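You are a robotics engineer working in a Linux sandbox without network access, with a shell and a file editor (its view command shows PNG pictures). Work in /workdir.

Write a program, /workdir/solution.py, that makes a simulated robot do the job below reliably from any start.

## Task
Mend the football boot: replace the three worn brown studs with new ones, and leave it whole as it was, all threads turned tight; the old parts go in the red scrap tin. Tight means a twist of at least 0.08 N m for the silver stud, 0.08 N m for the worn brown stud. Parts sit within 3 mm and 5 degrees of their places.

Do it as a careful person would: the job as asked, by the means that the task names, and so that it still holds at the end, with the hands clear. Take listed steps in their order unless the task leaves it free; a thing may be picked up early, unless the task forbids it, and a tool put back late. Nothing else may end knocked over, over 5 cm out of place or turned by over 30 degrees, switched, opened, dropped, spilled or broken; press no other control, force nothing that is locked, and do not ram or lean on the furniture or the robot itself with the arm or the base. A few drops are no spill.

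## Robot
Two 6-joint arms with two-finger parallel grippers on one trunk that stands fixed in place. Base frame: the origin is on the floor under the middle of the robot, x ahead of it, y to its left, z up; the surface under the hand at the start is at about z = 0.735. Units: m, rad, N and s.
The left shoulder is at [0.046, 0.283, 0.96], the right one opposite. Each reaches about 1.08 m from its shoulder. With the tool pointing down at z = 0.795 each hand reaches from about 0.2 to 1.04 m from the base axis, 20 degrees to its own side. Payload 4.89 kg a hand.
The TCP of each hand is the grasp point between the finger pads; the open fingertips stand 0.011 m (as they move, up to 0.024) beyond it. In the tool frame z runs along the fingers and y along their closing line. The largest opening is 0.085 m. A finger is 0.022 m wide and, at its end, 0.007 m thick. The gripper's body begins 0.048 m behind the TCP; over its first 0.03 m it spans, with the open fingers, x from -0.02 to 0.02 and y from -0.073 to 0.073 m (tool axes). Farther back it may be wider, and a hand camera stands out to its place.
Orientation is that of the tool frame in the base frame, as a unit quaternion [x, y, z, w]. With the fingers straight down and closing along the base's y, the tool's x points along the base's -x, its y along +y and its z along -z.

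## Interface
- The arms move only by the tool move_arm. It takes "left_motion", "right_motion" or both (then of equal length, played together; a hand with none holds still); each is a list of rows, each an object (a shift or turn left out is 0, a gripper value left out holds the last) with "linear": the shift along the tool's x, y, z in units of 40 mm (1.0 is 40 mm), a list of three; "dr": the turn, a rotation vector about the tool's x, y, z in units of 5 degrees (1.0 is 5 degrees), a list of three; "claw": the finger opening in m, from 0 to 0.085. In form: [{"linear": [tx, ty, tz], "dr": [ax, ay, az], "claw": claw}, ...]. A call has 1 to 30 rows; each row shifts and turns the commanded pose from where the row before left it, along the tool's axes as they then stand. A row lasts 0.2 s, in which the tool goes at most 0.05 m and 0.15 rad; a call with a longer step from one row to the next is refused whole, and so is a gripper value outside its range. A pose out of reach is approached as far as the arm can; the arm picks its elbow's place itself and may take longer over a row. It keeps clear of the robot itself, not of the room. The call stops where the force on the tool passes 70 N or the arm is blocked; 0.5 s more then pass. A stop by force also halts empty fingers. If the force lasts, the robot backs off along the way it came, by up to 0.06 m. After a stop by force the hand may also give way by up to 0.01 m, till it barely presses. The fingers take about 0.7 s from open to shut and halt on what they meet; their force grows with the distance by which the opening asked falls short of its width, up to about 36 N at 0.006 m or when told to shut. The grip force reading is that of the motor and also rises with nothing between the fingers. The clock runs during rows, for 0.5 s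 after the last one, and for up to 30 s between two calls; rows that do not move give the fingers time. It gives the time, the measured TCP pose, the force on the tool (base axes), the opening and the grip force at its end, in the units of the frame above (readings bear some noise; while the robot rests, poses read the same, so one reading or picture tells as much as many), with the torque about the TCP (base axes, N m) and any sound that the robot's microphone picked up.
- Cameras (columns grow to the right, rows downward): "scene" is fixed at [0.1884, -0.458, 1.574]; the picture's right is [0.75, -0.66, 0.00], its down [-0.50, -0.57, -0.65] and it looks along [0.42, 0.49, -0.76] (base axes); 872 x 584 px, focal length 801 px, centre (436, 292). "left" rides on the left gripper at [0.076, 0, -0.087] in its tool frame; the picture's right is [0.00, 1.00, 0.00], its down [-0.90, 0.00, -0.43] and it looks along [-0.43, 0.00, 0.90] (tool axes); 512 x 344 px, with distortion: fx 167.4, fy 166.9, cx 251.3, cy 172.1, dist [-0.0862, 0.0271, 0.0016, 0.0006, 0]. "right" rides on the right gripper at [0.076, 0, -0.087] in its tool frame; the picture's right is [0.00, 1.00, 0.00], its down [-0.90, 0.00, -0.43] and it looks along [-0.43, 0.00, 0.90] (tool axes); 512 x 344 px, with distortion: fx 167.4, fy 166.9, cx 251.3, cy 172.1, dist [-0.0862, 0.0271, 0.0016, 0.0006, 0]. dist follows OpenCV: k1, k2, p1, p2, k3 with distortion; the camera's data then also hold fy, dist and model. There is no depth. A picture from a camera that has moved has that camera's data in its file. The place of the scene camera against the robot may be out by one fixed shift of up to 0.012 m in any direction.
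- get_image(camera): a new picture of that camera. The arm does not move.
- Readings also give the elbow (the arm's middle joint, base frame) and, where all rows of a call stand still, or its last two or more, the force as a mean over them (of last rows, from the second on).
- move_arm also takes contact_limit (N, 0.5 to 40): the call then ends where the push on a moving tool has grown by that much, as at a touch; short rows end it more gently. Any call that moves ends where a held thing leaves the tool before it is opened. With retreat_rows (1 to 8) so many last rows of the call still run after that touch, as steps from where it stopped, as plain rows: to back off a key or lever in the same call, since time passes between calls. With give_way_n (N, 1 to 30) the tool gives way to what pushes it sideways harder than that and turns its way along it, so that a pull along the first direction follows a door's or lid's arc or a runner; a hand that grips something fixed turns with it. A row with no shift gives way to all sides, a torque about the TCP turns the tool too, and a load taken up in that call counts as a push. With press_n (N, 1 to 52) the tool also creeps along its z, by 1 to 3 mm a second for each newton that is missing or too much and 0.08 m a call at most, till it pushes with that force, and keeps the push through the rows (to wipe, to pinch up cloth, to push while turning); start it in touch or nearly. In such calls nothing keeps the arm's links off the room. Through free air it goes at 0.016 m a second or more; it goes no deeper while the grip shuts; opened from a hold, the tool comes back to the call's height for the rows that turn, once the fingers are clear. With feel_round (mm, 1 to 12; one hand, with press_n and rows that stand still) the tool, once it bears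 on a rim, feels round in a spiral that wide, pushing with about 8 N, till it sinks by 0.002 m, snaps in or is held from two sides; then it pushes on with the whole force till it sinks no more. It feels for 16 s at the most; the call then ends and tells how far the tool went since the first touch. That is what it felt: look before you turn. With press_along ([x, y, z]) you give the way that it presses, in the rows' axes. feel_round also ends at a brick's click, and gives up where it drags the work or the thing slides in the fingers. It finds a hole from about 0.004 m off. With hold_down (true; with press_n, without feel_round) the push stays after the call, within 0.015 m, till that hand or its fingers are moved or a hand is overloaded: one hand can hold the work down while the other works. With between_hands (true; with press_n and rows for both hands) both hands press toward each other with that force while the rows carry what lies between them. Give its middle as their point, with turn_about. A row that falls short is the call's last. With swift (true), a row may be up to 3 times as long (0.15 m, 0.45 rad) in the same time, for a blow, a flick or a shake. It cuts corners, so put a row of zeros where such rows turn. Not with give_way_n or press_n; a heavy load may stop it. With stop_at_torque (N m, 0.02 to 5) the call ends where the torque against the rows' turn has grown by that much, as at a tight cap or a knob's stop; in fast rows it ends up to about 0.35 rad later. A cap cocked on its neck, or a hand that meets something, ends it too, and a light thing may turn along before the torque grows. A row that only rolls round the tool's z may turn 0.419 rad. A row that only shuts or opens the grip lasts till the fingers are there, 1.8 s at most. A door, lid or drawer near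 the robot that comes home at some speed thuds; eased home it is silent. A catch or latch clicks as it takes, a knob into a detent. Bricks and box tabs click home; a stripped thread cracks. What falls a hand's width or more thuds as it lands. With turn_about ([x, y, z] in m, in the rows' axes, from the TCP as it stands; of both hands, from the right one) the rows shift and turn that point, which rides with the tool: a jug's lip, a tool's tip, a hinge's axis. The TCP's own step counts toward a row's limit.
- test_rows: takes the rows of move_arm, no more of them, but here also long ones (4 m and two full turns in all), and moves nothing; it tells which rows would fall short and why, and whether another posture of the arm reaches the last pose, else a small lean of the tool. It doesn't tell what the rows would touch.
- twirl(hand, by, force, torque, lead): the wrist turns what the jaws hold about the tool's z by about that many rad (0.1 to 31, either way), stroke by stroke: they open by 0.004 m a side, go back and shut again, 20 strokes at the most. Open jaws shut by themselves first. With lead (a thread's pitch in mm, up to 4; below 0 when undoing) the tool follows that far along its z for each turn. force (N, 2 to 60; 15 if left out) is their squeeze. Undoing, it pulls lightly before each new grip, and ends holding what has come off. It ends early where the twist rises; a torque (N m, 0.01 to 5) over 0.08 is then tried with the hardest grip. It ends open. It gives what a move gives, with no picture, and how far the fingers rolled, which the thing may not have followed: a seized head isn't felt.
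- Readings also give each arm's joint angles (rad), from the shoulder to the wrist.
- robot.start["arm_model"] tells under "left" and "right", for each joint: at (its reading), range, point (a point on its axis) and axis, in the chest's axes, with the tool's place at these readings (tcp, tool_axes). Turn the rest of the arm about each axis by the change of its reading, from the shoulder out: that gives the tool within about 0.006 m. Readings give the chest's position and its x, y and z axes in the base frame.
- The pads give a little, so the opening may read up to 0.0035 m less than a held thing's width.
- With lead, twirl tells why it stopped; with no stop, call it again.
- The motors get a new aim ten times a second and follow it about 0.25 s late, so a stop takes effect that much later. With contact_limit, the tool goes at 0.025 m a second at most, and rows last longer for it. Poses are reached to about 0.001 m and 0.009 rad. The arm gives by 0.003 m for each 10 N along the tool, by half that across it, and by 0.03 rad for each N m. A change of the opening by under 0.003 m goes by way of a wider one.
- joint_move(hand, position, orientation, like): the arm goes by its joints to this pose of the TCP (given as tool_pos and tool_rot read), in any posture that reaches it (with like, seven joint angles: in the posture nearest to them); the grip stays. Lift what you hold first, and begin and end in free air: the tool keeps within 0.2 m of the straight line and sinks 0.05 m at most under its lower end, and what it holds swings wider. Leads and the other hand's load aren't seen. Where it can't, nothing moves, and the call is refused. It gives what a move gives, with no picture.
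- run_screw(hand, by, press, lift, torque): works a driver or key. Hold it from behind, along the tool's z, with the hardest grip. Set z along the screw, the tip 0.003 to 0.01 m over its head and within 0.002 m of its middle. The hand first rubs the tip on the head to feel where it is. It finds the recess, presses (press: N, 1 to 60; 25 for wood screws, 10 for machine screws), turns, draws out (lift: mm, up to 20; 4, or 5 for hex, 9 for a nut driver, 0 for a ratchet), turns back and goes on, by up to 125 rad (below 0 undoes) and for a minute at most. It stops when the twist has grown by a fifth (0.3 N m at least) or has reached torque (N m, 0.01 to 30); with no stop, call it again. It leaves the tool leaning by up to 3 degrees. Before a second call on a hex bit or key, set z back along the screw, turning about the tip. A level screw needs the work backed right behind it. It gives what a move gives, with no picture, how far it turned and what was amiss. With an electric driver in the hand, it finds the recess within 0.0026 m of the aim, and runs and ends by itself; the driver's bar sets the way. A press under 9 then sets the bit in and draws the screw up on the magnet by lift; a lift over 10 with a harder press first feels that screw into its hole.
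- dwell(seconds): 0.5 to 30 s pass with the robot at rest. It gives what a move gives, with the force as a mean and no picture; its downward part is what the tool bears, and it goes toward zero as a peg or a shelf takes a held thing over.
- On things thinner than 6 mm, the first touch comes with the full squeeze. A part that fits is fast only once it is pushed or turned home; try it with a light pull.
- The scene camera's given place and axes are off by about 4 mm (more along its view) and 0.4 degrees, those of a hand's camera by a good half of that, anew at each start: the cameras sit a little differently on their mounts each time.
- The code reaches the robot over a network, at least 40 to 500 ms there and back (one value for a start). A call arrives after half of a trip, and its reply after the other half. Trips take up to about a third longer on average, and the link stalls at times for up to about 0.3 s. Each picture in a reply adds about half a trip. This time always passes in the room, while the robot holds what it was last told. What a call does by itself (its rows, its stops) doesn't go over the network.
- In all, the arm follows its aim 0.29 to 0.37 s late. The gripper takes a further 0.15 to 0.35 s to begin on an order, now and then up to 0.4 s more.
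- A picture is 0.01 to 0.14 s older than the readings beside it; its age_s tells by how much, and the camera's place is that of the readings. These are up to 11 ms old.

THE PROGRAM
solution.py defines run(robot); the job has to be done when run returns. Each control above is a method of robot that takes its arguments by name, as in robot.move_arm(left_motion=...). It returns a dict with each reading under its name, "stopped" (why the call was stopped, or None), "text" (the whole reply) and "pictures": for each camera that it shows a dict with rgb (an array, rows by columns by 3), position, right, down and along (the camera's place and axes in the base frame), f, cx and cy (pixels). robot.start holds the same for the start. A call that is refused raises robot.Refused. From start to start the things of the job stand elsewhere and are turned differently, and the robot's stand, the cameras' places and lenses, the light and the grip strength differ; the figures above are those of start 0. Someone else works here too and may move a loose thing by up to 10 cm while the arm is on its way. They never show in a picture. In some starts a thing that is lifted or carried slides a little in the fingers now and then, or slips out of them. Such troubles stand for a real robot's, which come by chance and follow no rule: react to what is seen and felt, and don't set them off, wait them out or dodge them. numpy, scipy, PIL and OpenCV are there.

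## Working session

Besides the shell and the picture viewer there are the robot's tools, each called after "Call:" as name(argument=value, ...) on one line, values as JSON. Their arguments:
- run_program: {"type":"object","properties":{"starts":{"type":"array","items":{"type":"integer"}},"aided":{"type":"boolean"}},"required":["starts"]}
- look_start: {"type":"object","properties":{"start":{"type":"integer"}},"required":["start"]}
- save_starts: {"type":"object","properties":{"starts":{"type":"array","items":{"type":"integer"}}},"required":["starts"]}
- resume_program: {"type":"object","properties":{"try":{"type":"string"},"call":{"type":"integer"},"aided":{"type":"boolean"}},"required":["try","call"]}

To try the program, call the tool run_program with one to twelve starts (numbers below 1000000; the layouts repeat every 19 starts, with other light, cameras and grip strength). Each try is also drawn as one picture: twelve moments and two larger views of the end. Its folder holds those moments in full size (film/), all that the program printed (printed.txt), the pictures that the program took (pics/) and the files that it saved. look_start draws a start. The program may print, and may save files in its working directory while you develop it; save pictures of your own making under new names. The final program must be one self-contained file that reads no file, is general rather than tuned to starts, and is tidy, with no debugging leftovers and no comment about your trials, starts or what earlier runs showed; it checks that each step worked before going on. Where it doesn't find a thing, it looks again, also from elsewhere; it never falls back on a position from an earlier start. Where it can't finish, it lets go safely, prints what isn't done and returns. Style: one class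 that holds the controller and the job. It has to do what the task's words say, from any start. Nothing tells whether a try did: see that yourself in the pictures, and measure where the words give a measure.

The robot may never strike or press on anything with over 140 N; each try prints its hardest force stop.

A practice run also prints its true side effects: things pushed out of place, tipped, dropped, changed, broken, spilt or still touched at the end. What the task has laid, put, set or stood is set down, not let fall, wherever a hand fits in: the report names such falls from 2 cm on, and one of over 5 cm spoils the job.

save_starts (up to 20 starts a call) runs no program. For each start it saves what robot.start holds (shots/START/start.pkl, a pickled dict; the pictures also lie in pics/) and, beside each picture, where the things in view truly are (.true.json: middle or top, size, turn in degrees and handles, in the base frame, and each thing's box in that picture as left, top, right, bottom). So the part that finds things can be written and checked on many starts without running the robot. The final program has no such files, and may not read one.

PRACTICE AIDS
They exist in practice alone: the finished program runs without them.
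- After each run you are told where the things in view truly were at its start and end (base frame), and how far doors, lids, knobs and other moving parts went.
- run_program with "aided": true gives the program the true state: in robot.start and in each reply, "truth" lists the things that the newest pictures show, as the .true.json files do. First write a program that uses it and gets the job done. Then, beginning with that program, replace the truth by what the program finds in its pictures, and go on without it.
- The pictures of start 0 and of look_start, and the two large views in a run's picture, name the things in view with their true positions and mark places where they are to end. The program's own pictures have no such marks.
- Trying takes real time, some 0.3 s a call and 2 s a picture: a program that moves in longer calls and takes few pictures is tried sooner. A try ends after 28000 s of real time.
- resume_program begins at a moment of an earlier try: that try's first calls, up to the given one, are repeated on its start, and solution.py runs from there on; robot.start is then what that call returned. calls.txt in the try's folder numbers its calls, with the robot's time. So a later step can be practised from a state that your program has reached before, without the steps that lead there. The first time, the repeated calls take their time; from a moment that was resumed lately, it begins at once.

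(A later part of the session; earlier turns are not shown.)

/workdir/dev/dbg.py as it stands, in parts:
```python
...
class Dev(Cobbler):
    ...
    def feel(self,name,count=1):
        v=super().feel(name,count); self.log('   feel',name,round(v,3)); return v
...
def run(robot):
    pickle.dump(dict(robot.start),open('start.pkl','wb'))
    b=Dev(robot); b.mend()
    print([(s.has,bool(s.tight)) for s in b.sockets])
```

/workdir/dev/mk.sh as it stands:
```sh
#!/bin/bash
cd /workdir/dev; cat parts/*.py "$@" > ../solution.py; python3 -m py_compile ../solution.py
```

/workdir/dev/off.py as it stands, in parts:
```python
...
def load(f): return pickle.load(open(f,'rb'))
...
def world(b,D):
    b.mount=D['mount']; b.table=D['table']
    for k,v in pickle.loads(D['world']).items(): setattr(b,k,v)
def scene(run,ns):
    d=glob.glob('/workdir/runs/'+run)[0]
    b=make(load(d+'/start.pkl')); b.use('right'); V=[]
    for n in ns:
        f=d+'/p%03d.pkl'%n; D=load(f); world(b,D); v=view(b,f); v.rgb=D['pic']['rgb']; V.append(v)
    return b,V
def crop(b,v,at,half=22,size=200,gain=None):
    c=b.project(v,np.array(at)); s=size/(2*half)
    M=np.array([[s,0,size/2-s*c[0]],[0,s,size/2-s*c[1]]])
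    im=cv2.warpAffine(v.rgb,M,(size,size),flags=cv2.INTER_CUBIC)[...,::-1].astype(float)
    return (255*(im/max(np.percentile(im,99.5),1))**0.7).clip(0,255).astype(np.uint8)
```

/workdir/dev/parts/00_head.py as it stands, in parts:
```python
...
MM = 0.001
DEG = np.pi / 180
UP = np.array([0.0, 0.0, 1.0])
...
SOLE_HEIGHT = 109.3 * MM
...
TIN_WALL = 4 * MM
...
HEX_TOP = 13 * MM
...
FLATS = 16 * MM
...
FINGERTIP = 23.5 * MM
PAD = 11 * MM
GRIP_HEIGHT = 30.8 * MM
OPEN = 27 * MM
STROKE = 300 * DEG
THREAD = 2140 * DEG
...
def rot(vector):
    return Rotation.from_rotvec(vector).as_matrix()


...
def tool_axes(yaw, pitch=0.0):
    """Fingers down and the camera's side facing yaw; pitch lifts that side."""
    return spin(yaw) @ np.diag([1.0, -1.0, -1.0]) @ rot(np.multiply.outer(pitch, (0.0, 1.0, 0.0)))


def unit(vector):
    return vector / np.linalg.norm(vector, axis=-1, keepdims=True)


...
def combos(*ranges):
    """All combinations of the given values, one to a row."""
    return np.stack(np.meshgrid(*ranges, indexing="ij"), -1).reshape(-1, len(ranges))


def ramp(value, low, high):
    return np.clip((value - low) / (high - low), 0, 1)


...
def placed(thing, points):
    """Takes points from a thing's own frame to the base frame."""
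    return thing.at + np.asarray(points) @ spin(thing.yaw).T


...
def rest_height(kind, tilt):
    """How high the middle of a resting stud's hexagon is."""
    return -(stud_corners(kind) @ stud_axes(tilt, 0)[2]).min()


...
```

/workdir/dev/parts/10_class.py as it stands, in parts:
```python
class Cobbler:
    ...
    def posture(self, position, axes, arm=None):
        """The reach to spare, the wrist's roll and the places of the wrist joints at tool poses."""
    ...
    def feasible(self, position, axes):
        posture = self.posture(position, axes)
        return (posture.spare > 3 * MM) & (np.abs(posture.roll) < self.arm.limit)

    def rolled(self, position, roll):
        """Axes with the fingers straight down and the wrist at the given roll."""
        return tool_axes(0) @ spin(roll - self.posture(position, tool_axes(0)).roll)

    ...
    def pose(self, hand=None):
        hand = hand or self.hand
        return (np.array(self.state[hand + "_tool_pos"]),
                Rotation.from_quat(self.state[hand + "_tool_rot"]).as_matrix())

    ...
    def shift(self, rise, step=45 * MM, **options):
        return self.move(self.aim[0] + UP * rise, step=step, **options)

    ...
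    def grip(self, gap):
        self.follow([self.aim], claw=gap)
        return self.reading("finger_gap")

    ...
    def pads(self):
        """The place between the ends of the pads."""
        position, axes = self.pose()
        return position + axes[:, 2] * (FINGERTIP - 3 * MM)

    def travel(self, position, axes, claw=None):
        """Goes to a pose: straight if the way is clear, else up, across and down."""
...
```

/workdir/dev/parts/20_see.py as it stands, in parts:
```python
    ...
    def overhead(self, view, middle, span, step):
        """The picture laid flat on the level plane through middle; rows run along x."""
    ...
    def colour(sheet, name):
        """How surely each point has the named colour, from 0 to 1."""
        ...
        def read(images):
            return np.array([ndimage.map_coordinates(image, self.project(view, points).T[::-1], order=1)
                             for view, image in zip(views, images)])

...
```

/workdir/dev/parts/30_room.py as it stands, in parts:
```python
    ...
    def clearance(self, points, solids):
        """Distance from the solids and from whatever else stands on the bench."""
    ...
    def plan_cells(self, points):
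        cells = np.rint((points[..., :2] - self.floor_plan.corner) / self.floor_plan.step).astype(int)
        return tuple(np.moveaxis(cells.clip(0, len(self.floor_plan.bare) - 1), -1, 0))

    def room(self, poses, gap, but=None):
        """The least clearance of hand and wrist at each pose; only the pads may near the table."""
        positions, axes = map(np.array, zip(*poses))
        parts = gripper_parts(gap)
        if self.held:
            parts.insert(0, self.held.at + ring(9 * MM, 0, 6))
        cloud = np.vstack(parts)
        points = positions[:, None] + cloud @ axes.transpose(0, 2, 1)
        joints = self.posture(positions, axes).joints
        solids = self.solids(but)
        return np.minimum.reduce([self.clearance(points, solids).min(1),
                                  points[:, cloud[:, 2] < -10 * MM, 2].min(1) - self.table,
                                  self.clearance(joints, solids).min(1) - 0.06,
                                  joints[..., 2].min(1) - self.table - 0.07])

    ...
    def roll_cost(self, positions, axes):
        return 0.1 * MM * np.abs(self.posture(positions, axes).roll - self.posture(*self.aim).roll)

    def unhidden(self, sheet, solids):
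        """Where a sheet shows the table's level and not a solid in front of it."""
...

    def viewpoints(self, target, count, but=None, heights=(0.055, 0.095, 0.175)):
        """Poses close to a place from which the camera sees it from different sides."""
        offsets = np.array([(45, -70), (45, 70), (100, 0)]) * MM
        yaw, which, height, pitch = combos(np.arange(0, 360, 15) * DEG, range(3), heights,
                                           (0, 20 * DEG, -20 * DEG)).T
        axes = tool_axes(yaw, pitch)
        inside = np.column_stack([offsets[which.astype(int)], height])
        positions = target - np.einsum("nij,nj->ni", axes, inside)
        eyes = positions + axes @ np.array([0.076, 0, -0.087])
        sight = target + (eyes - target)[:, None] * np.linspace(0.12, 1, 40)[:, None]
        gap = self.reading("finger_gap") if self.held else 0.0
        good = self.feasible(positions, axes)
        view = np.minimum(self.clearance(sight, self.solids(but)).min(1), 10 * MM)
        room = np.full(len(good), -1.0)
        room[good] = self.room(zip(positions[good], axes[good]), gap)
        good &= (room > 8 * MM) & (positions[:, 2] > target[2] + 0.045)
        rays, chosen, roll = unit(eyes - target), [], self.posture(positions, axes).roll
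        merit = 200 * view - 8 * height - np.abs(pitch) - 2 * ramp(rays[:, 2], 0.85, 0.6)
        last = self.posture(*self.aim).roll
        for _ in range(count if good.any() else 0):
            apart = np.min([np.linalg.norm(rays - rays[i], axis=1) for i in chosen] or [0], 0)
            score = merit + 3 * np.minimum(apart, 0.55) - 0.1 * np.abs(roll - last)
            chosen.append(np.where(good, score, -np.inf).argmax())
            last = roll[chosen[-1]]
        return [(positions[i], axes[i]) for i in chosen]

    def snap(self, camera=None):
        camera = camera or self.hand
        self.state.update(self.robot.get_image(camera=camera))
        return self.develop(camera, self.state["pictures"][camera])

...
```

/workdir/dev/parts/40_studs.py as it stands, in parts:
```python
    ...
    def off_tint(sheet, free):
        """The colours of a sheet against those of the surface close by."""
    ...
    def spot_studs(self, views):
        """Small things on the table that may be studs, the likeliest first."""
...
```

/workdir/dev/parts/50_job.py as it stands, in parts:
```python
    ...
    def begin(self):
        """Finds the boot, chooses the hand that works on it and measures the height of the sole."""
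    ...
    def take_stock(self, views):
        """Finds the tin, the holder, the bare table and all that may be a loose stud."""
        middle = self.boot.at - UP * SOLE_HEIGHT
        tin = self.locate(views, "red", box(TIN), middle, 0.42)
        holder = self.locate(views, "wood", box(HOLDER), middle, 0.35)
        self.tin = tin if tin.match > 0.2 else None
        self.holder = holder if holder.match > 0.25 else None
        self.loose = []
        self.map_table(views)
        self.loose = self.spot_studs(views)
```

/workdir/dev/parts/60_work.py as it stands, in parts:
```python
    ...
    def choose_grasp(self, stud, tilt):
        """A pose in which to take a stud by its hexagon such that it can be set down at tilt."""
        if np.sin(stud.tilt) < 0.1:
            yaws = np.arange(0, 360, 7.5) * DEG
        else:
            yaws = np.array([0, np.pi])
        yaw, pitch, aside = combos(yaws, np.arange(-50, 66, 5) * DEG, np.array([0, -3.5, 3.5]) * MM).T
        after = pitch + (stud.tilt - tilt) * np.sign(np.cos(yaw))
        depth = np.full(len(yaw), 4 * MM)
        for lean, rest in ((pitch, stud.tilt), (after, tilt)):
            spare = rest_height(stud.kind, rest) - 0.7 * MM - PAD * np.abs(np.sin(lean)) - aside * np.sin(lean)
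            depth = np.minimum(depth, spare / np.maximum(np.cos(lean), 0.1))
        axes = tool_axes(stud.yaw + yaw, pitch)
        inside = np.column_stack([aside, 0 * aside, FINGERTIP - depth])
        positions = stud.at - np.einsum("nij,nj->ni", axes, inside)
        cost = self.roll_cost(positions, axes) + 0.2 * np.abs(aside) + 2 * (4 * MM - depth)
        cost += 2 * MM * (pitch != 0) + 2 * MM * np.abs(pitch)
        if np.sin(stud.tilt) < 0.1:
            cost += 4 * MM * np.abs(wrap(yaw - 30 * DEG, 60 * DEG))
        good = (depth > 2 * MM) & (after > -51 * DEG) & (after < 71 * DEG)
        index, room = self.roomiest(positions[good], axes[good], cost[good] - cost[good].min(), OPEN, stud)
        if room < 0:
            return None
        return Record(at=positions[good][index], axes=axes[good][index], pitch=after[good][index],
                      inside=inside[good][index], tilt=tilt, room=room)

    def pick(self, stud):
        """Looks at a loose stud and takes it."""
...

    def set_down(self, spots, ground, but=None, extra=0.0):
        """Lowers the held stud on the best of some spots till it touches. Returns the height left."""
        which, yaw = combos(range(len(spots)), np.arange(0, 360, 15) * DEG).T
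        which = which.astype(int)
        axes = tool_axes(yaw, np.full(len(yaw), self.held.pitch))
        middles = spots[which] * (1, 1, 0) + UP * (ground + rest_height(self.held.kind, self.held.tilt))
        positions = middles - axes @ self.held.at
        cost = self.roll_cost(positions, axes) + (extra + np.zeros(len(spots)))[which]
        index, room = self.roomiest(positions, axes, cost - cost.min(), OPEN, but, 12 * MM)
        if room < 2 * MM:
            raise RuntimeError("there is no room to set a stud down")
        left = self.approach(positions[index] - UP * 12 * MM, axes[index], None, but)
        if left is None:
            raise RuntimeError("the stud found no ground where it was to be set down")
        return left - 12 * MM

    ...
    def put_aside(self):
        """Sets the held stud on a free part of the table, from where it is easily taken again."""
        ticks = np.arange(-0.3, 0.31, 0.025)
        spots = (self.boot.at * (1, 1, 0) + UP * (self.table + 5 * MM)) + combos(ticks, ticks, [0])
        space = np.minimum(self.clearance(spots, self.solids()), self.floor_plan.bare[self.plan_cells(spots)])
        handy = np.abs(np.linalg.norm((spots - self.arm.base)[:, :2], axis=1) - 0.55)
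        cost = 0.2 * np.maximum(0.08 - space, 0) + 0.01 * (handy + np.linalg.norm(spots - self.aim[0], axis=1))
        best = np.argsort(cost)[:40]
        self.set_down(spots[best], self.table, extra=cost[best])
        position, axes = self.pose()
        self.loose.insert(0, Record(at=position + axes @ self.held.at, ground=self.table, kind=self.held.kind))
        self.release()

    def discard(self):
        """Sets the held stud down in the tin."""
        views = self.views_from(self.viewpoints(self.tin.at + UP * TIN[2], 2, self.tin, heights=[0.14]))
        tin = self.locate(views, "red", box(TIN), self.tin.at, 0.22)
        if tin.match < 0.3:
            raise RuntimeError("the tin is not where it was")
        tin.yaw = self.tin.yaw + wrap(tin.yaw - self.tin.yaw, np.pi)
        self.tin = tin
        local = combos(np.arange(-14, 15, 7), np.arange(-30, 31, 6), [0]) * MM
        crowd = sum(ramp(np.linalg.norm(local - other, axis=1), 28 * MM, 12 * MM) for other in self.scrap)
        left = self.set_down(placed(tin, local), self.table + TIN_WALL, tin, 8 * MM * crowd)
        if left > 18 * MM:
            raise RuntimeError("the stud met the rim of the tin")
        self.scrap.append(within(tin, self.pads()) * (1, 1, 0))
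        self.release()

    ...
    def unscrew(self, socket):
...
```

View /workdir/dev/m.png

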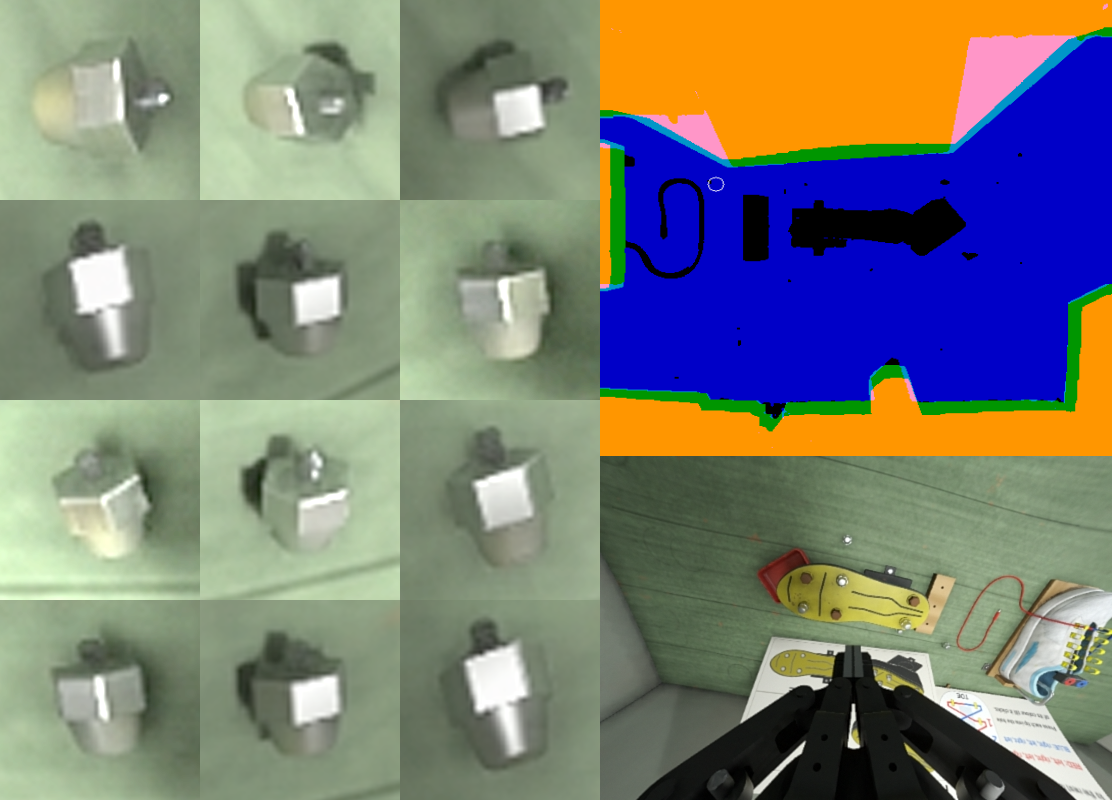

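```bash
cd /workdir/dev; cat > t10.py <<'EOF'
from off import *
b,V=scene('017_start70',range(1,6)); D=load('../runs/017_start70/p017.pkl'); world(b,D); L=b.loose; b.take_stock(V); b.loose=[]
b.state.update(D['r']); b.aim=b.pose()
b.held=Record(kind='silver',at=np.array([-3.5,0,21.04])*MM,tilt=0.0,pitch=70*DEG)
for yaw in np.arange(0,360,30)*DEG:
    A=tool_axes(yaw,70*DEG); p=np.array([0.5,-0.05,b.table+0.0092])-A@b.held.at
    P=b.posture(p,A); print(round(yaw/DEG),b.feasible(p,A),P.roll,P.spare,b.room([(p,A)],OPEN)*1000,P.joints[:,2])
b,V=scene('017_start72',range(1,6)); world(b,load('../runs/017_start72/p006.pkl')); b.take_stock(V)
cv2.imwrite('m.png',np.vstack([np.hstack([crop(b,v,at,half=16) for v in V]) for at in ((0.775,0.123,0.746),(0.585,-0.181,0.746),(0.757,-0.016,0.746))]))
EOF
python3 t10.py; grep -n "discard" ../runs/017_start72/log.txt | cut -c1-170 | tail -32
```

```text
0 True -2.8261735418542595 0.40733807535574545 [-179.08] [0.84 0.75 0.75]
30 False 3.1050771240189325 0.4686410759563002 [-165.6] [0.84 0.74 0.74]
60 True 2.673701307214012 0.47502981505436676 [-90.] [0.84 0.75 0.75]
90 True 1.5044643165015295 0.46056509393802103 [-3.21] [0.84 0.84 0.84]
120 True 0.5779683759434562 0.3082127608954942 [-7.77] [0.84 0.92 0.92]
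150 True 0.2763026854568462 0.17403399095148497 [-54.28] [0.84 0.93 0.93]
180 True 0.11362207015167725 0.08472287731486694 [-66.84] [0.84 0.93 0.93]
210 True -0.01411331145722583 0.04378687390267466 [-66.84] [0.84 0.93 0.93]
240 True -0.1476330076727379 0.054225545810660636 [-2.24] [0.84 0.93 0.93]
270 True -0.33728456161243203 0.1175832755846733 [-2.24] [0.84 0.93 0.93]
300 True -0.7587141976870546 0.2378175794639602 [-2.24] [0.84 0.91 0.91]
330 True -2.003980289912917 0.35389369584145874 [-144.85] [0.84 0.8  0.8 ]
84:190 travel<approach<set_down<discard 12 [ 0.6974 -0.3079  0.9202] e [2.6 0.8 4.9] lean 0.4 q -2.13 gap 0.0159 F [-0.8, 0.2, 0.4] Mz -0.01   Tw[0.697, -0.307, 0.894] y1
85:195 travel<approach<set_down<discard 6 [ 0.6969 -0.3083  0.8329] e [2.1 0.4 4.8] lean 0.3 q -2.13 gap 0.0159 F [-0.5, -0.1, -0.6] Mz -0.01 [6]  Tw[0.696, -0.308, 0.807
88:199 lower<approach<set_down<discard 7 [ 0.6944 -0.3085  0.8152] e [1.4 0.2 6.2] lean 0.4 q -2.13 gap 0.0159 F [-0.3, -0.4, 0.7] Mz 0.0 [2.5]  Tw[0.694, -0.308, 0.789] 
89:202 lower<approach<set_down<discard 6 [ 0.6945 -0.3094  0.8   ] e [ 1.5 -0.7  6.1] lean 0.4 q -2.13 gap 0.0159 F [-0.6, -0.2, -0.7] Mz 0.02 [2.5]  Tw[0.694, -0.309, 0.
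93:207 lower<approach<set_down<discard 5 [ 0.6953 -0.3094  0.7857] e [ 2.2 -0.7  5.9] lean 0.4 q -2.13 gap 0.0159 F [0.1, -0.4, -0.2] Mz 0.07 [2.5]  Tw[0.695, -0.309, 0.7
97:212 lower<approach<set_down<discard 5 [ 0.6963 -0.309   0.7727] e [ 2.7 -0.5  7.4] lean 0.3 q -2.13 gap 0.0159 F [-0.2, 0.3, 0.8] Mz 0.0 [2.5] row 5: the force on the 
98:214 grip<release<discard 1 [ 0.6962 -0.3091  0.7727] e [ 2.6 -0.6  0. ] lean 0.3 q -2.13 gap 0.027 F [-0.2, 0.7, 0.6] Mz 0.03   Tw[0.696, -0.309, 0.747] y120 t0 f0.739
99:216 release<discard 6 [ 0.6951 -0.3088  0.7971] e [ 1.5 -0.3 -0.6] lean 0.4 q -2.13 gap 0.027 F [0.2, 0.7, -0.2] Mz 0.02   
165:351 travel<views_from<discard 5 [ 0.605  -0.3266  0.9066] e [-0.8  1.5  3.3] lean 0.2 q -2.69 gap 0.016 F [-0.1, -0.8, -0.8] Mz -0.02   Tw[0.605, -0.327, 0.883] y150 
167:356 travel<views_from<discard 15 [ 0.6861 -0.2074  0.9078] e [ 2.3 -0.5  4.5] lean 0.5 q -0.40 gap 0.016 F [0.0, 1.7, -0.3] Mz 0.0   Tw[0.686, -0.207, 0.882] y30 t1 f
170:363 travel<views_from<discard 1 [ 0.6854 -0.2083  0.9085] e [1.  0.2 5.2] lean 0.5 q -0.40 gap 0.016 F [-0.2, 1.3, -0.9] Mz -0.02   Tw[0.685, -0.208, 0.882] y30 t1 f0
172:365 travel<views_from<discard 4 [ 0.7431 -0.3459  0.9093] e [1.1 1.6 6. ] lean 0.3 q -0.35 gap 0.016 F [0.9, -0.2, -0.3] Mz 0.01   Tw[0.743, -0.346, 0.883] y15 t0 f0.
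174:370 travel<approach<set_down<discard 1 [ 0.7431 -0.346   0.9191] e [1.1 1.5 3.8] lean 0.3 q -0.35 gap 0.016 F [0.8, -0.1, -0.1] Mz -0.02   Tw[0.743, -0.346, 0.893] y1
175:372 travel<approach<set_down<discard 6 [ 0.6714 -0.2995  0.9185] e [1.3 0.6 3.2] lean 0.4 q -1.07 gap 0.016 F [0.2, -0.5, -0.2] Mz 0.0   Tw[0.671, -0.3, 0.893] y60 t1
176:377 travel<approach<set_down<discard 6 [ 0.672  -0.2994  0.8324] e [1.9 0.7 4.3] lean 0.3 q -1.07 gap 0.016 F [-0.4, 0.2, 1.0] Mz 0.03 [6]  Tw[0.672, -0.3, 0.806] y60
178:380 lower<approach<set_down<discard 7 [ 0.6696 -0.3009  0.8139] e [ 1.5 -0.1  4. ] lean 0.3 q -1.07 gap 0.016 F [-0.4, 0.1, -0.1] Mz -0.03 [2.5]  Tw[0.67, -0.301, 0.7
181:384 lower<approach<set_down<discard 5 [ 0.6702 -0.2987  0.8   ] e [1.2 0.6 4.1] lean 0.3 q -1.06 gap 0.016 F [0.6, -0.7, 0.5] Mz 0.04 [2.5]  Tw[0.67, -0.299, 0.774] y
183:388 lower<approach<set_down<discard 5 [ 0.67   -0.3008  0.7852] e [ 1.1 -0.1  3.2] lean 0.3 q -1.07 gap 0.016 F [0.0, 0.8, 0.0] Mz 0.03 [2.5]  Tw[0.67, -0.301, 0.759]
185:391 lower<approach<set_down<discard 5 [ 0.6698 -0.2999  0.7745] e [0.8 0.  5.8] lean 0.3 q -1.07 gap 0.016 F [0.0, -0.2, -0.4] Mz -0.01 [2.5]  Tw[0.67, -0.3, 0.748] y
186:392 lower<approach<set_down<discard 6 [ 0.6696 -0.2989  0.7727] e [ 0.6  1.  20.4] lean 0.3 q -1.06 gap 0.016 F [0.1, -0.5, -0.1] Mz -0.01 [2.5] row 3: the force on t
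187:394 grip<release<discard 1 [ 0.6708 -0.2989  0.773 ] e [1.8 1.  0.3] lean 0.3 q -1.07 gap 0.0268 F [-0.4, 0.2, 0.9] Mz 0.02   Tw[0.671, -0.299, 0.747] y60 t0 f0.739
188:396 release<discard 6 [ 0.6706 -0.2996  0.7968] e [ 1.6  0.3 -0.9] lean 0.3 q -1.07 gap 0.0268 F [-1.0, 0.6, -0.1] Mz 0.0   
256:528 travel<views_from<discard 3 [ 0.6103 -0.3292  0.9068] e [ 3.6 -0.2  3.5] lean 0.3 q -2.70 gap 0.0159 F [0.2, -0.3, 0.0] Mz 0.0   Tw[0.61, -0.329, 0.883] y150 t1 f
258:532 travel<views_from<discard 15 [ 0.6856 -0.2077  0.9065] e [1.  0.1 3.2] lean 0.3 q -0.41 gap 0.0159 F [-0.7, -0.4, -0.2] Mz -0.01   Tw[0.686, -0.208, 0.883] y30 t1
260:537 travel<approach<set_down<discard 1 [ 0.6859 -0.2075  0.9195] e [1.3 0.3 4.2] lean 0.2 q -0.41 gap 0.0159 F [0.4, -0.3, 0.4] Mz 0.0   Tw[0.686, -0.207, 0.895] y30 
261:540 travel<approach<set_down<discard 12 [ 0.6973 -0.313   0.9199] e [1.3 0.1 4.6] lean 0.3 q 1.00 gap 0.0159 F [-0.5, 0.4, -0.8] Mz -0.03   Tw[0.697, -0.313, 0.896] y
262:545 travel<approach<set_down<discard 8 [ 0.6978 -0.3126  0.812 ] e [1.8 0.5 3.9] lean 0.3 q 1.00 gap 0.0159 F [0.0, 0.0, -0.4] Mz 0.0 [6]  Tw[0.698, -0.312, 0.788] y-
265:550 lower<approach<set_down<discard 6 [ 0.6973 -0.3138  0.7954] e [ 3.5 -0.   4. ] lean 0.4 q 0.99 gap 0.0159 F [0.6, 0.6, 0.0] Mz 0.02 [2.5]  Tw[0.697, -0.314, 0.771
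267:553 lower<approach<set_down<discard 5 [ 0.6935 -0.312   0.7834] e [1.  1.1 4.6] lean 0.3 q 1.00 gap 0.0159 F [1.1, 0.7, -0.7] Mz -0.02 [2.5]  Tw[0.703, -0.313, 0.746]
271:557 lower<approach<set_down<discard 5 [ 0.6968 -0.313   0.7826] e [ 2.3  1.  16.5] lean 0.3 q 0.99 gap 0.0159 F [-0.3, -0.7, -0.2] Mz 0.02 [2.5] row 3: the force on t
272:559 grip<release<discard 1 [ 0.6968 -0.313   0.7825] e [ 2.3  1.  -0.1] lean 0.3 q 0.99 gap 0.0265 F [0.0, 0.1, 0.1] Mz 0.03   Tw[0.705, -0.314, 0.746] y117 t40 f0.73
273:561 release<discard 6 [ 0.6962 -0.3138  0.8075] e [ 1.7  0.2 -0.1] lean 0.3 q 0.99 gap 0.0265 F [-0.1, -0.4, 0.3] Mz -0.01   
```

View /workdir/dev/m.png

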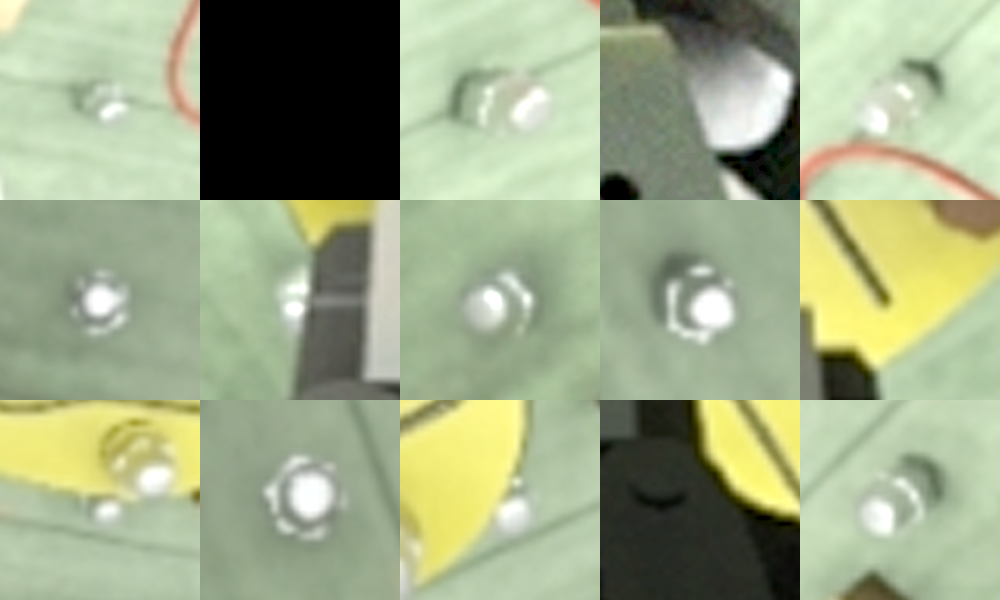

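```bash
cd /workdir/dev; cat > t11.py <<'EOF'
from off import *
b,V=scene('017_start72',range(1,6)); world(b,load('../runs/017_start72/p006.pkl')); b.take_stock(V); b.loose=[]
solids, middle = b.solids(), b.boot.at + UP * (HEX_TOP - SOLE_HEIGHT)
ims=[]
for v in V:
    sheet=b.overhead(v,middle,0.45,1.5*MM); free=b.unhidden(sheet,solids)
    free &= ~ndimage.maximum_filter(b.colour(sheet, "red") > 0.3, 7)
    red,blue=b.off_tint(sheet,free); e=ramp(np.minimum(red, 2 * blue), 0.02, 0.12)
    c=np.rint((np.array([0.775,0.123])-sheet.points[0,0,:2])/sheet.step).astype(int); w=np.s_[c[0]-50:c[0]+50,c[1]-50:c[1]+50]
    ims.append(np.vstack([np.dstack([e*255,e*255,np.where(free,e*255,120)])[w],np.dstack([128+blue*600,128+0*red,128+red*600])[w]]).clip(0,255))
cv2.imwrite('m.png',cv2.resize(np.hstack(ims).astype(np.uint8),None,fx=2,fy=2))
EOF
python3 t11.py; grep -A12 "after 70" ../runs/017_start70/log.txt | cut -c1-210 | tail -7;  grep -A22 "after 70" ../runs/017_start62/log.txt | cut -c1-210 | grep "grip<\| pick"; grep -c "slipped\|left the tool" ../runs/01[67]*/log.txt | tr '\n' ' '
```

```text
592 trim<pick 1 [ 0.5075 -0.04    0.7616] e [-0.2 -0.5 -0.3] lean 20.1 q 2.67 gap 0.0268 F [0.0, 0.4, -0.5] Mz 0.01 [2.5]  Ts[0.504, -0.049, 0.743] y149 t90 f0.735
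594 grip<pick 1 [ 0.5074 -0.04    0.7615] e [-0.3 -0.5 -0.4] lean 20.1 q 2.67 gap 0.0185 F [-0.6, -0.6, -0.1] Mz 0.04   Ts[0.502, -0.048, 0.743] y149 t90 f0.735
595 pick 4 [ 0.5081 -0.0409  0.7862] e [ 0.4 -1.4 -0.7] lean 20.1 q 2.67 gap 0.0185 F [-0.1, 0.2, -0.4] Mz -0.01   Ts[0.503, -0.049, 0.768] y149 t90 f0.76
598  1 [ 0.5078 -0.0403  0.8158] e [ 0.1 -0.8 -1.1] lean 20.1 q 2.67 gap 0.0185 F [1.1, -0.2, -1.2] Mz 0.0   Ts[0.503, -0.048, 0.797] y149 t90 f0.789
600  1 [ 0.5079 -0.0404  0.846 ] e [ 0.2 -0.9 -0.9] lean 20.1 q 2.67 gap 0.0185 F [-0.5, 0.3, 0.5] Mz -0.01   Ts[0.503, -0.048, 0.828] y149 t90 f0.819
603  1 [ 0.5085 -0.0408  0.8767] e [ 0.8 -1.3 -0.2] lean 20.1 q 2.66 gap 0.0185 F [-0.2, 0.5, -0.1] Mz 0.0   Ts[0.504, -0.049, 0.858] y149 t90 f0.85
606  1 [ 0.5084 -0.0408  0.9059] e [ 0.7 -1.3 -1. ] lean 20.1 q 2.66 gap 0.0185 F [0.7, 0.0, -1.8] Mz 0.01   Ts[0.503, -0.049, 0.888] y149 t90 f0.879
864 grip<pick 1 [0.6984 0.1584 0.765 ] e [ 0.4 -1.2  4.3] lean 19.7 q 2.13 gap 0.0171 F [1.2, 0.0, 6.2] Mz -0.02   Ts[0.7, 0.15, 0.744] y-167 t91 f0.731
865 pick 4 [0.6966 0.1583 0.7868] e [-1.4 -1.3  1.1] lean 19.6 q 2.13 gap 0.0167 F [0.6, -0.3, 0.7] Mz 0.0   Ts[0.698, 0.149, 0.765] y-169 t90 f0.753
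../runs/016_start39/log.txt:0 ../runs/016_start8/log.txt:0 ../runs/017_start57/log.txt:0 ../runs/017_start58/log.txt:0 ../runs/017_start60/log.txt:0 ../runs/017_start61/log.txt:0 ../runs/017_start62/log.txt:0 ../runs/017_start63/log.txt:0 ../runs/017_start64/log.txt:0 ../runs/017_start69/log.txt:0 ../runs/017_start70/log.txt:0 ../runs/017_start72/log.txt:0 ../runs/017_start73/log.txt:0 ../runs/017_start74/log.txt:0 
```

View /workdir/dev/m.png

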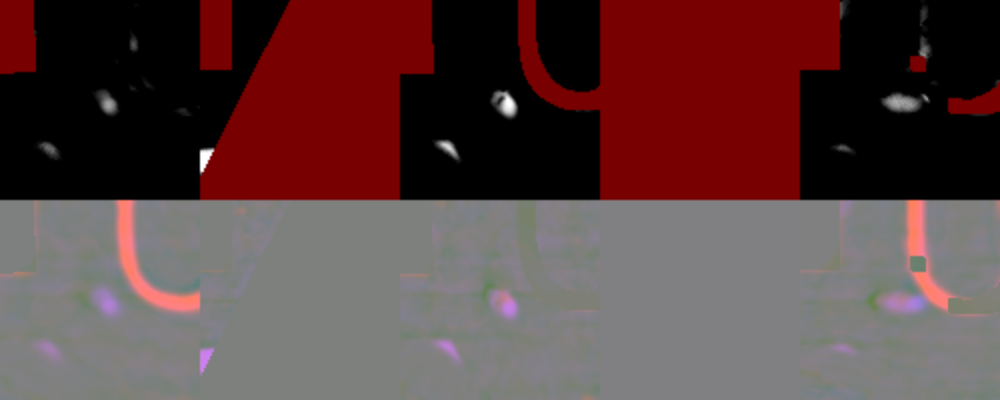

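```bash
cd /workdir/dev; cat >> t11.py <<'EOF'
for v in V:
    sheet=b.overhead(v,middle,0.45,1.5*MM); free=b.unhidden(sheet,solids)
    free &= ~ndimage.maximum_filter(b.colour(sheet, "red") > 0.3, 7)
    seen = [ndimage.uniform_filter(free.astype(float), size) for size in (9, 27)]
    trust = seen[0] ** 2 * unit(sheet.eye - sheet.points)[..., 2] ** 4
    red,blue=b.off_tint(sheet,free); e=ramp(np.minimum(red, 2 * blue), 0.02, 0.12)
    inner, outer = (ndimage.uniform_filter(e, size) / (part + 0.05) for size, part in zip((9, 27), seen))
    c=tuple(c); print('%.2f %.2f %.2f'%(trust[c],inner[c],outer[c]), red[c],blue[c])
print(b.floor_plan.clutter[(0,*b.plan_cells(np.array([0.775,0.123,0])))], b.table_tint)
print([(s.kind,s.at,s.score) for s in b.spot_studs(V)])
EOF
python3 t11.py
```

```text
0.30 0.22 0.04 0.045076118111610386 0.07829487442970273
0.00 0.00 0.00 -0.0030604551732540397 -0.002313222959637651
0.32 0.47 0.09 0.06620162844657895 0.017780832499265653
0.00 -0.00 -0.00 0.0016284152120351614 0.0033570060133933932
0.12 0.43 0.09 0.0853460347652435 0.0527926695346832
0.043863424398922615 {'scene': array([-0.12, -0.28], dtype=float32), 'right': array([-0.17, -0.25], dtype=float32), 'left': array([-0.1 , -0.29], dtype=float32)}
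[('silver', array([ 0.59, -0.18,  0.75]), np.float64(0.4711366408036153)), ('silver', array([ 0.76, -0.02,  0.75]), np.float64(0.3796779625698643)), ('silver', array([0.78, 0.13, 0.75]), np.float64(0.23734255339270227))]
```

```bash
cd /workdir/dev; python3 -c "
from off import *
print(pickle.loads(load('../runs/017_start72/p006.pkl')['world'])['holder'])"; grep -A22 "after 70" ../runs/017_start62/log.txt | cut -c1-230 | head -14;  grep -A14 "after 30" ../runs/017_start70/log.txt | cut -c1-230; grep -B12 -A3 "MEASURE silver .30" ../runs/017_start62/log.txt | cut -c1-200
```

```text
namespace(at=array([1.02, 0.17, 0.74]), yaw=np.float64(2.919078980076358), score=np.float64(0.004035975552831362), match=np.float64(0.6551908372593591))
   GRASP to t0 ('after 70', array([-3.5   , -0.    , 21.0437]), 'room 3.6')
845 travel<approach<pick 3 [0.7945 0.1237 0.9158] e [-0.4 -0.3  0.7] lean 4.3 q 0.75 gap 0.0 F [0.8, 0.0, -0.6] Mz 0.01   
849 travel<approach<pick 9 [0.6973 0.1556 0.9155] e [-0.2 -2.3  0.4] lean 17.8 q 2.13 gap 0.0267 F [1.0, 0.7, -0.7] Mz 0.01   
854 travel<approach<pick 9 [0.6967 0.1569 0.7933] e [-0.8 -1.   1.7] lean 19.6 q 2.13 gap 0.0267 F [1.2, -0.4, -0.2] Mz 0.01 [6]  
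856 trim<lower<approach<pick 1 [0.6976 0.1572 0.7933] e [-0.7 -1.6  1.7] lean 19.6 q 2.13 gap 0.0267 F [-0.3, -0.2, -0.3] Mz -0.02   
858 lower<approach<pick 6 [0.6971 0.1581 0.7753] e [-1.2 -0.7  0.3] lean 19.6 q 2.13 gap 0.0267 F [-1.0, -0.1, -0.5] Mz -0.01 [2.5]  Ts[0.699, 0.15, 0.743] y-164 t90 f0.731
859 lower<approach<pick 5 [0.6981 0.1569 0.7621] e [-0.2 -1.9  0.8] lean 19.6 q 2.13 gap 0.0267 F [-0.6, -0.1, -0.3] Mz 0.03 [2.5]  Ts[0.699, 0.15, 0.743] y-164 t90 f0.731
860 trim<pick 1 [0.6977 0.1582 0.7624] e [ 0.  -1.6  1.5] lean 19.6 q 2.13 gap 0.0267 F [-0.6, 0.2, 0.7] Mz -0.01 [2.5]  Ts[0.699, 0.15, 0.743] y-164 t90 f0.731
861 trim<pick 1 [0.6968 0.1578 0.7611] e [-0.8 -1.8  0.7] lean 19.6 q 2.13 gap 0.0267 F [0.1, 0.0, 0.4] Mz 0.0 [2.5]  Ts[0.699, 0.15, 0.743] y-164 t90 f0.731
862 trim<pick 1 [0.6978 0.158  0.7623] e [-0.2 -1.6  1.6] lean 19.6 q 2.13 gap 0.0267 F [0.4, 0.8, 0.6] Mz 0.03 [2.5]  Ts[0.699, 0.15, 0.743] y-164 t90 f0.731
864 grip<pick 1 [0.6984 0.1584 0.765 ] e [ 0.4 -1.2  4.3] lean 19.7 q 2.13 gap 0.0171 F [1.2, 0.0, 6.2] Mz -0.02   Ts[0.7, 0.15, 0.744] y-167 t91 f0.731
865 pick 4 [0.6966 0.1583 0.7868] e [-1.4 -1.3  1.1] lean 19.6 q 2.13 gap 0.0167 F [0.6, -0.3, 0.7] Mz 0.0   Ts[0.698, 0.149, 0.765] y-169 t90 f0.753
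868  1 [0.6977 0.1573 0.8167] e [-0.3 -2.3  1. ] lean 19.6 q 2.13 gap 0.0167 F [-0.7, 0.0, -0.2] Mz 0.02   Ts[0.699, 0.148, 0.795] y-169 t90 f0.783
870  1 [0.6988 0.1572 0.8468] e [ 0.8 -2.4  1.1] lean 19.6 q 2.13 gap 0.0167 F [0.3, -0.8, -0.3] Mz 0.0   Ts[0.7, 0.149, 0.825] y-169 t90 f0.813
   GRASP to t90 ('after 30', array([-3.5, -0. , 19.5]), 'room 0.5')
529 travel<approach<pick 3 [0.5859 0.0981 0.9147] e [-0.5 -0.6 -0.3] lean 0.1 q -1.50 gap 0.0001 F [0.0, -0.1, -0.9] Mz -0.01   
531 travel<approach<pick 8 [0.6703 0.1004 0.9153] e [-1.2  0.7  0.3] lean 23.1 q -0.51 gap 0.0266 F [0.7, 0.2, 0.1] Mz 0.02   
537 travel<approach<pick 9 [0.6704 0.0998 0.7828] e [-1.1  0.1  1.2] lean 30.0 q -0.50 gap 0.0266 F [-0.2, -0.5, 0.0] Mz 0.02 [6]  
538 trim<lower<approach<pick 1 [0.672  0.0997 0.782 ] e [-0.6  0.1  0.4] lean 30.0 q -0.50 gap 0.0266 F [-0.2, 0.6, 0.5] Mz 0.0   
539 trim<lower<approach<pick 1 [0.6709 0.0988 0.7822] e [-1.4 -0.9  0. ] lean 30.1 q -0.50 gap 0.0266 F [-1.1, 0.6, 0.2] Mz -0.01   
540 trim<lower<approach<pick 1 [0.672  0.0997 0.7833] e [-0.7 -0.6  0.7] lean 30.0 q -0.50 gap 0.0266 F [-0.3, 0.5, -0.2] Mz 0.01   
541 lower<approach<pick 4 [0.6719 0.0993 0.7713] e [-0.8 -1.   0.4] lean 30.1 q -0.50 gap 0.0266 F [0.6, 0.0, -0.3] Mz 0.04 [2.5]  Ts[0.67, 0.094, 0.743] y156 t90 f0.735
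542 lower<approach<pick 4 [0.6726 0.1001 0.7618] e [-0.1 -0.2  0.6] lean 30.1 q -0.50 gap 0.0266 F [-0.8, 0.7, 0.0] Mz 0.02 [2.5]  Ts[0.67, 0.094, 0.743] y156 t90 f0.735
543 trim<pick 1 [0.6708 0.0998 0.7615] e [-0.8 -0.1  0.5] lean 30.1 q -0.50 gap 0.0266 F [-0.2, 0.0, -0.8] Mz -0.03 [2.5]  Ts[0.67, 0.094, 0.743] y156 t90 f0.735
544 trim<pick 1 [0.6717 0.0991 0.7614] e [-0.4 -0.8  0.3] lean 30.1 q -0.50 gap 0.0266 F [-0.1, 0.2, -0.3] Mz -0.04 [2.5]  Ts[0.67, 0.094, 0.743] y156 t90 f0.735
546 grip<pick 1 [0.6717 0.0991 0.7614] e [-0.4 -0.8  0.3] lean 30.1 q -0.50 gap 0.0182 F [-0.7, 0.1, -0.9] Mz 0.01   Ts[0.67, 0.094, 0.743] y157 t90 f0.735
547 pick 4 [0.672  0.0995 0.7862] e [-0.1 -0.4  0.1] lean 30.1 q -0.50 gap 0.0182 F [-0.4, 0.0, -1.0] Mz -0.01   Ts[0.67, 0.095, 0.768] y157 t90 f0.76
549 travel<approach<set_down<put_aside 3 [0.6706 0.0993 0.9149] e [-1.5 -0.6 -0.1] lean 23.1 q -0.51 gap 0.0182 F [-0.3, -0.1, 0.0] Mz 0.01   Ts[0.671, 0.096, 0.896] y157 t83 f0.886
551 travel<approach<set_down<put_aside 5 [ 0.507  -0.0447  0.9148] e [ 0.9 -0.8 -0.2] lean 29.8 q -0.43 gap 0.0182 F [-0.2, -0.5, 0.0] Mz -0.01   Ts[0.504, -0.049, 0.896] y149 t90 f0.888
810 travel<approach<pick 9 [0.4251 0.0014 0.7828] e [-0.4 -0.4 -0.6] lean 0.2 q 0.49 gap 0.0269 F [0.0, 0.1, -0.6] Mz 0.01 [6]  
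812 lower<approach<pick 4 [0.4251 0.0016 0.7742] e [-0.4 -0.2  0.3] lean 0.2 q 0.49 gap 0.0269 F [-0.1, -0.5, 0.2] Mz 0.0 [2.5]  
814 lower<approach<pick 4 [0.4251 0.0014 0.763 ] e [-0.4 -0.4 -0.1] lean 0.2 q 0.49 gap 0.0269 F [0.7, -0.2, 0.2] Mz 0.01 [2.5]  
815 grip<pick 1 [0.4251 0.0014 0.7631] e [-0.4 -0.4  0. ] lean 0.2 q 0.48 gap 0.0 F [0.2, -0.7, 0.0] Mz 0.01   
816 grip 1 [0.4251 0.0014 0.7631] e [-0.4 -0.4  0. ] lean 0.2 q 0.48 gap 0.0267 F [0.1, 0.1, 0.0] Mz -0.01   
817  1 [0.4249 0.0002 0.793 ] e [-0.6 -1.6 -0.1] lean 0.3 q 0.48 gap 0.0267 F [-0.3, -0.2, -0.2] Mz -0.02   
819 travel<views_from<pick 2 [ 0.4699 -0.0675  0.7988] e [-0.6  0.7 -0.5] lean 0.5 q 0.46 gap 0.0 F [-0.1, -0.3, 0.3] Mz 0.03   
   PIC 30
822 travel<views_from<pick 4 [0.4487 0.0796 0.8013] e [-2.2 -1.5  2. ] lean 0.4 q 0.44 gap 0.0 F [0.2, 0.2, -0.2] Mz -0.03   
   PIC 31
825 travel<views_from<pick 3 [0.524  0.0012 0.8002] e [-1.5 -0.6  0.9] lean 0.3 q 0.52 gap 0.0 F [0.2, 0.2, 0.1] Mz 0.02   
   PIC 32
   MEASURE silver [30, 31, 32] [0.4225 0.0252 0.7443] t0 y37 m-0.92 []
828 travel<views_from<pick 3 [0.5248 0.0004 0.9158] e [-0.7 -1.4  0.7] lean 0.3 q 0.52 gap 0.0 F [0.3, 0.0, -0.6] Mz 0.02   
831 travel<views_from<pick 6 [0.7419 0.0765 0.915 ] e [-1.4 -3.4 -0.1] lean 0.3 q 0.47 gap 0.0 F [-0.4, -0.1, 0.0] Mz 0.0   
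836 travel<views_from<pick 8 [0.7432 0.079  0.8   ] e [-0.1 -0.9  0.7] lean 0.4 q 0.47 gap 0.0 F [0.2, -0.4, 0.4] Mz 0.0 [6]  
```

```bash
cd /workdir/dev; python3 - <<'EOF'
def sub(f,a,b,n=1):
    s=open(f).read(); assert a in s,(f,a); open(f,'w').write(s.replace(a,b,n))
def between(f,a,b,new):
    s=open(f).read(); i=s.index(a); j=s.index(b,i); open(f,'w').write(s[:i]+new+s[j:])
R='parts/30_room.py'
between(R,'    def viewpoints(','    def snap(','''    def viewpoints(self, target, count, but=None, heights=(0.045, 0.085, 0.165), pitches=(20, 0, -20, -35)):
        """Poses close to a place from which the camera sees it from different sides."""
        aims = np.array([(-0.22, -0.49, 1), (-0.22, 0.49, 1), (0.1, 0, 1)])
        yaw, which, height, pitch = combos(np.arange(0, 360, 15) * DEG, range(len(aims)), heights,
                                           np.array(pitches) * DEG).T
        axes = tool_axes(yaw, pitch)
        rays = -unit(np.einsum("nij,nj->ni", axes, aims[which.astype(int)]))
        away = (height + axes[:, 2] @ CAMERA) / rays[:, 2]
        positions = target + rays * away[:, None] - axes @ CAMERA
        sight = target + rays[:, None] * np.linspace(0.018, away, 40).T[..., None]
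        view = np.minimum(self.clearance(sight, self.solids(but)).min(1), 10 * MM)
        good = self.feasible(positions, axes)
        good[good] = self.room(zip(positions[good], axes[good]), FLATS if self.held else 0.0) > 9 * MM
        merit = 200 * view - 10 * away - 0.5 * np.abs(pitch) - 2 * ramp(rays[:, 2], 0.8, 0.55)
        chosen, roll, last = [], self.posture(positions, axes).roll, self.posture(*self.aim).roll
        for _ in range(count if good.any() else 0):
            apart = np.min([np.linalg.norm(rays - rays[i], axis=1) for i in chosen] or [0], 0)
            score = merit + 3 * np.minimum(apart, 0.75) - 0.1 * np.abs(roll - last)
            chosen.append(np.where(good, score, -np.inf).argmax())
            last = roll[chosen[-1]]
        return [(positions[i], axes[i]) for i in chosen]

''')
sub(R,'''                                  joints[..., 2].min(1) - self.table - 0.07])''','''                                  joints[..., 2].min(1) - self.table - 0.07,
                                  SWING - np.abs(joints[..., 1] - self.boot.at[1]).max(1)])''')
sub('parts/00_head.py','PAD = 11 * MM\n','PAD = 11 * MM\nCAMERA = np.array([76, 0, -87]) * MM\nSWING = 0.47\n')
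W='parts/60_work.py'
sub(W,'np.array([0, -3.5, 3.5]) * MM','np.array([0, -2, 2, -4, 4]) * MM')
sub(W,'''        for lean, rest in ((pitch, stud.tilt), (after, tilt)):
            spare = rest_height(stud.kind, rest) - 0.7 * MM - PAD * np.abs(np.sin(lean)) - aside * np.sin(lean)
            depth = np.minimum(depth, spare / np.maximum(np.cos(lean), 0.1))''','''        for lean, height in ((pitch, rest_height(stud.kind, stud.tilt) - 0.3 * MM),
                             (after, rest_height(stud.kind, tilt) + 0.3 * MM)):
            spare = height - PAD * np.abs(np.sin(lean)) - aside * np.sin(lean)
            depth = np.minimum(depth, spare / np.maximum(np.cos(lean), 0.1))''')
sub(W,'(after < 71 * DEG)','(after < 66 * DEG)')
sub(W,'''    def set_down(self, spots, ground, but=None, extra=0.0):''','''    def set_down(self, spots, costs, ground, pitches, but=None):''')
sub(W,'''        which, yaw = combos(range(len(spots)), np.arange(0, 360, 15) * DEG).T
        which = which.astype(int)
        axes = tool_axes(yaw, np.full(len(yaw), self.held.pitch))''','''        which, yaw, pitch = combos(range(len(spots)), np.arange(0, 360, 15) * DEG, pitches).T
        which = which.astype(int)
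        axes = tool_axes(yaw, pitch)''')
sub(W,'''        cost = self.roll_cost(positions, axes) + (extra + np.zeros(len(spots)))[which]''','''        cost = self.roll_cost(positions, axes) + costs[which] + 8 * MM * np.abs(pitch)''')
sub(W,'self.set_down(spots[best], self.table, extra=cost[best])','self.set_down(spots[best], cost[best], self.table, [self.held.pitch])')
sub(W,'''        crowd = sum(ramp(np.linalg.norm(local - other, axis=1), 28 * MM, 12 * MM) for other in self.scrap)
        left = self.set_down(placed(tin, local), self.table + TIN_WALL, tin, 8 * MM * crowd)''','''        others = np.reshape(self.scrap, (-1, 1, 3))
        crowd = ramp(np.linalg.norm(local - others, axis=2), 28 * MM, 12 * MM).sum(0)
        left = self.set_down(placed(tin, local), 10 * MM * crowd, self.table + TIN_WALL,
                             np.array([0, -20, 20]) * DEG, tin)''')
sub(W,'heights=[0.14]))','heights=[0.14], pitches=[0]))')
sub(W,'tin.match < 0.3','tin.match < 0.15')
sub('parts/50_job.py','tin.match > 0.2','tin.match > 0.15')
EOF
cat > x3.py <<'EOF'
class Drop(Dev):
    def true_of(s,at,kind,r=0.03):
        T=[x for x in s.truth if x['name'].endswith('stud') and kind in x['name'] and np.linalg.norm((np.array(x['centre'])-at)[:2])<r]
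        return min(T,key=lambda x:np.linalg.norm((np.array(x['centre'])-at)[:2])) if T else None
    def measure_stud(s,views,stud,*a,**k):
        F=super().measure_stud(views,stud,*a,**k); t=s.true_of(stud.at,stud.kind)
        with open('data.txt','a') as f: print(repr(([v.n for v in views],stud.kind,t)),file=f)
        if t:
            G=[f for f in F if abs(f.tilt/DEG-t['tilt'])<8]
            if G: G[0].match=max(G[0].match,0.6); return G
        return F
def run(robot):
    pickle.dump(dict(robot.start),open('start.pkl','wb'))
    b=Drop(robot); b.begin(); rng=np.random.default_rng(int(b.table*1e7+b.boot.at[0]*1e6))
    b.loose=b.loose[:3]
    def drop():
        kind=b.held.kind
        for _ in range(200):
            p=b.boot.at*(1,1,0)+(rng.uniform(-0.19,-0.1),rng.uniform(-0.1,0.25),b.table+0.01)
            if b.clearance(p[None],b.solids())[0]>0.04: break
        p[2]=b.table+rng.choice([0.08,0.18,0.18]); A=b.rolled(p,rng.uniform(-2,2))@rot((0,rng.uniform(-0.3,0.3),0))
        b.travel(p,A); at=b.pads(); b.held=None; b.grip(0.03); b.feel('moment',2)
        o=at*(1,1,0)+UP*1.03; b.travel(o,b.rolled(o,0),0.0); b.snap()
        T=[x for x in b.truth if x['name'].endswith('stud') and kind in x['name'] and x['centre'][2]<0.8 and all(np.linalg.norm((np.array(x['centre'])-s.at)[:2])>0.008 for s in b.loose)]
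        print('drop',kind,round(at[2]-b.table,2),[(((np.array(t['centre'])-at)[:2]*1000).round().tolist(),t['centre'][2],t['tilt']) for t in T])
        if T: b.loose.insert(0,Record(at=np.array(T[0]['centre']),ground=b.table,kind=kind))
        return bool(T)
    def cycle(n):
        for _ in range(n):
            try:
                if b.held and (b.held.ready or b.held.kind=='brown'): drop()
                elif b.held:
                    t=b.held.tilt; b.put_aside(); b.snap(); x=b.true_of(b.loose[0].at,'silver',0.05); print('  put',round(t/DEG),'->',x and x['tilt'])
                    if x: b.loose[0].at=np.array(x['centre'])
                else: b.pick(b.loose[0])
            except RuntimeError as e:
                print(' ',str(e)[:70])
                if not b.held: b.grip(OPEN); b.loose.append(b.loose.pop(0))
                b.shift(0.03)
    cycle(18)
    while b.held: cycle(1)
    b.unscrew([s for s in b.sockets if s.has=='brown'][0]); cycle(6)
EOF
./mk.sh dbg.py x3.py
```

```text
(no output)
```

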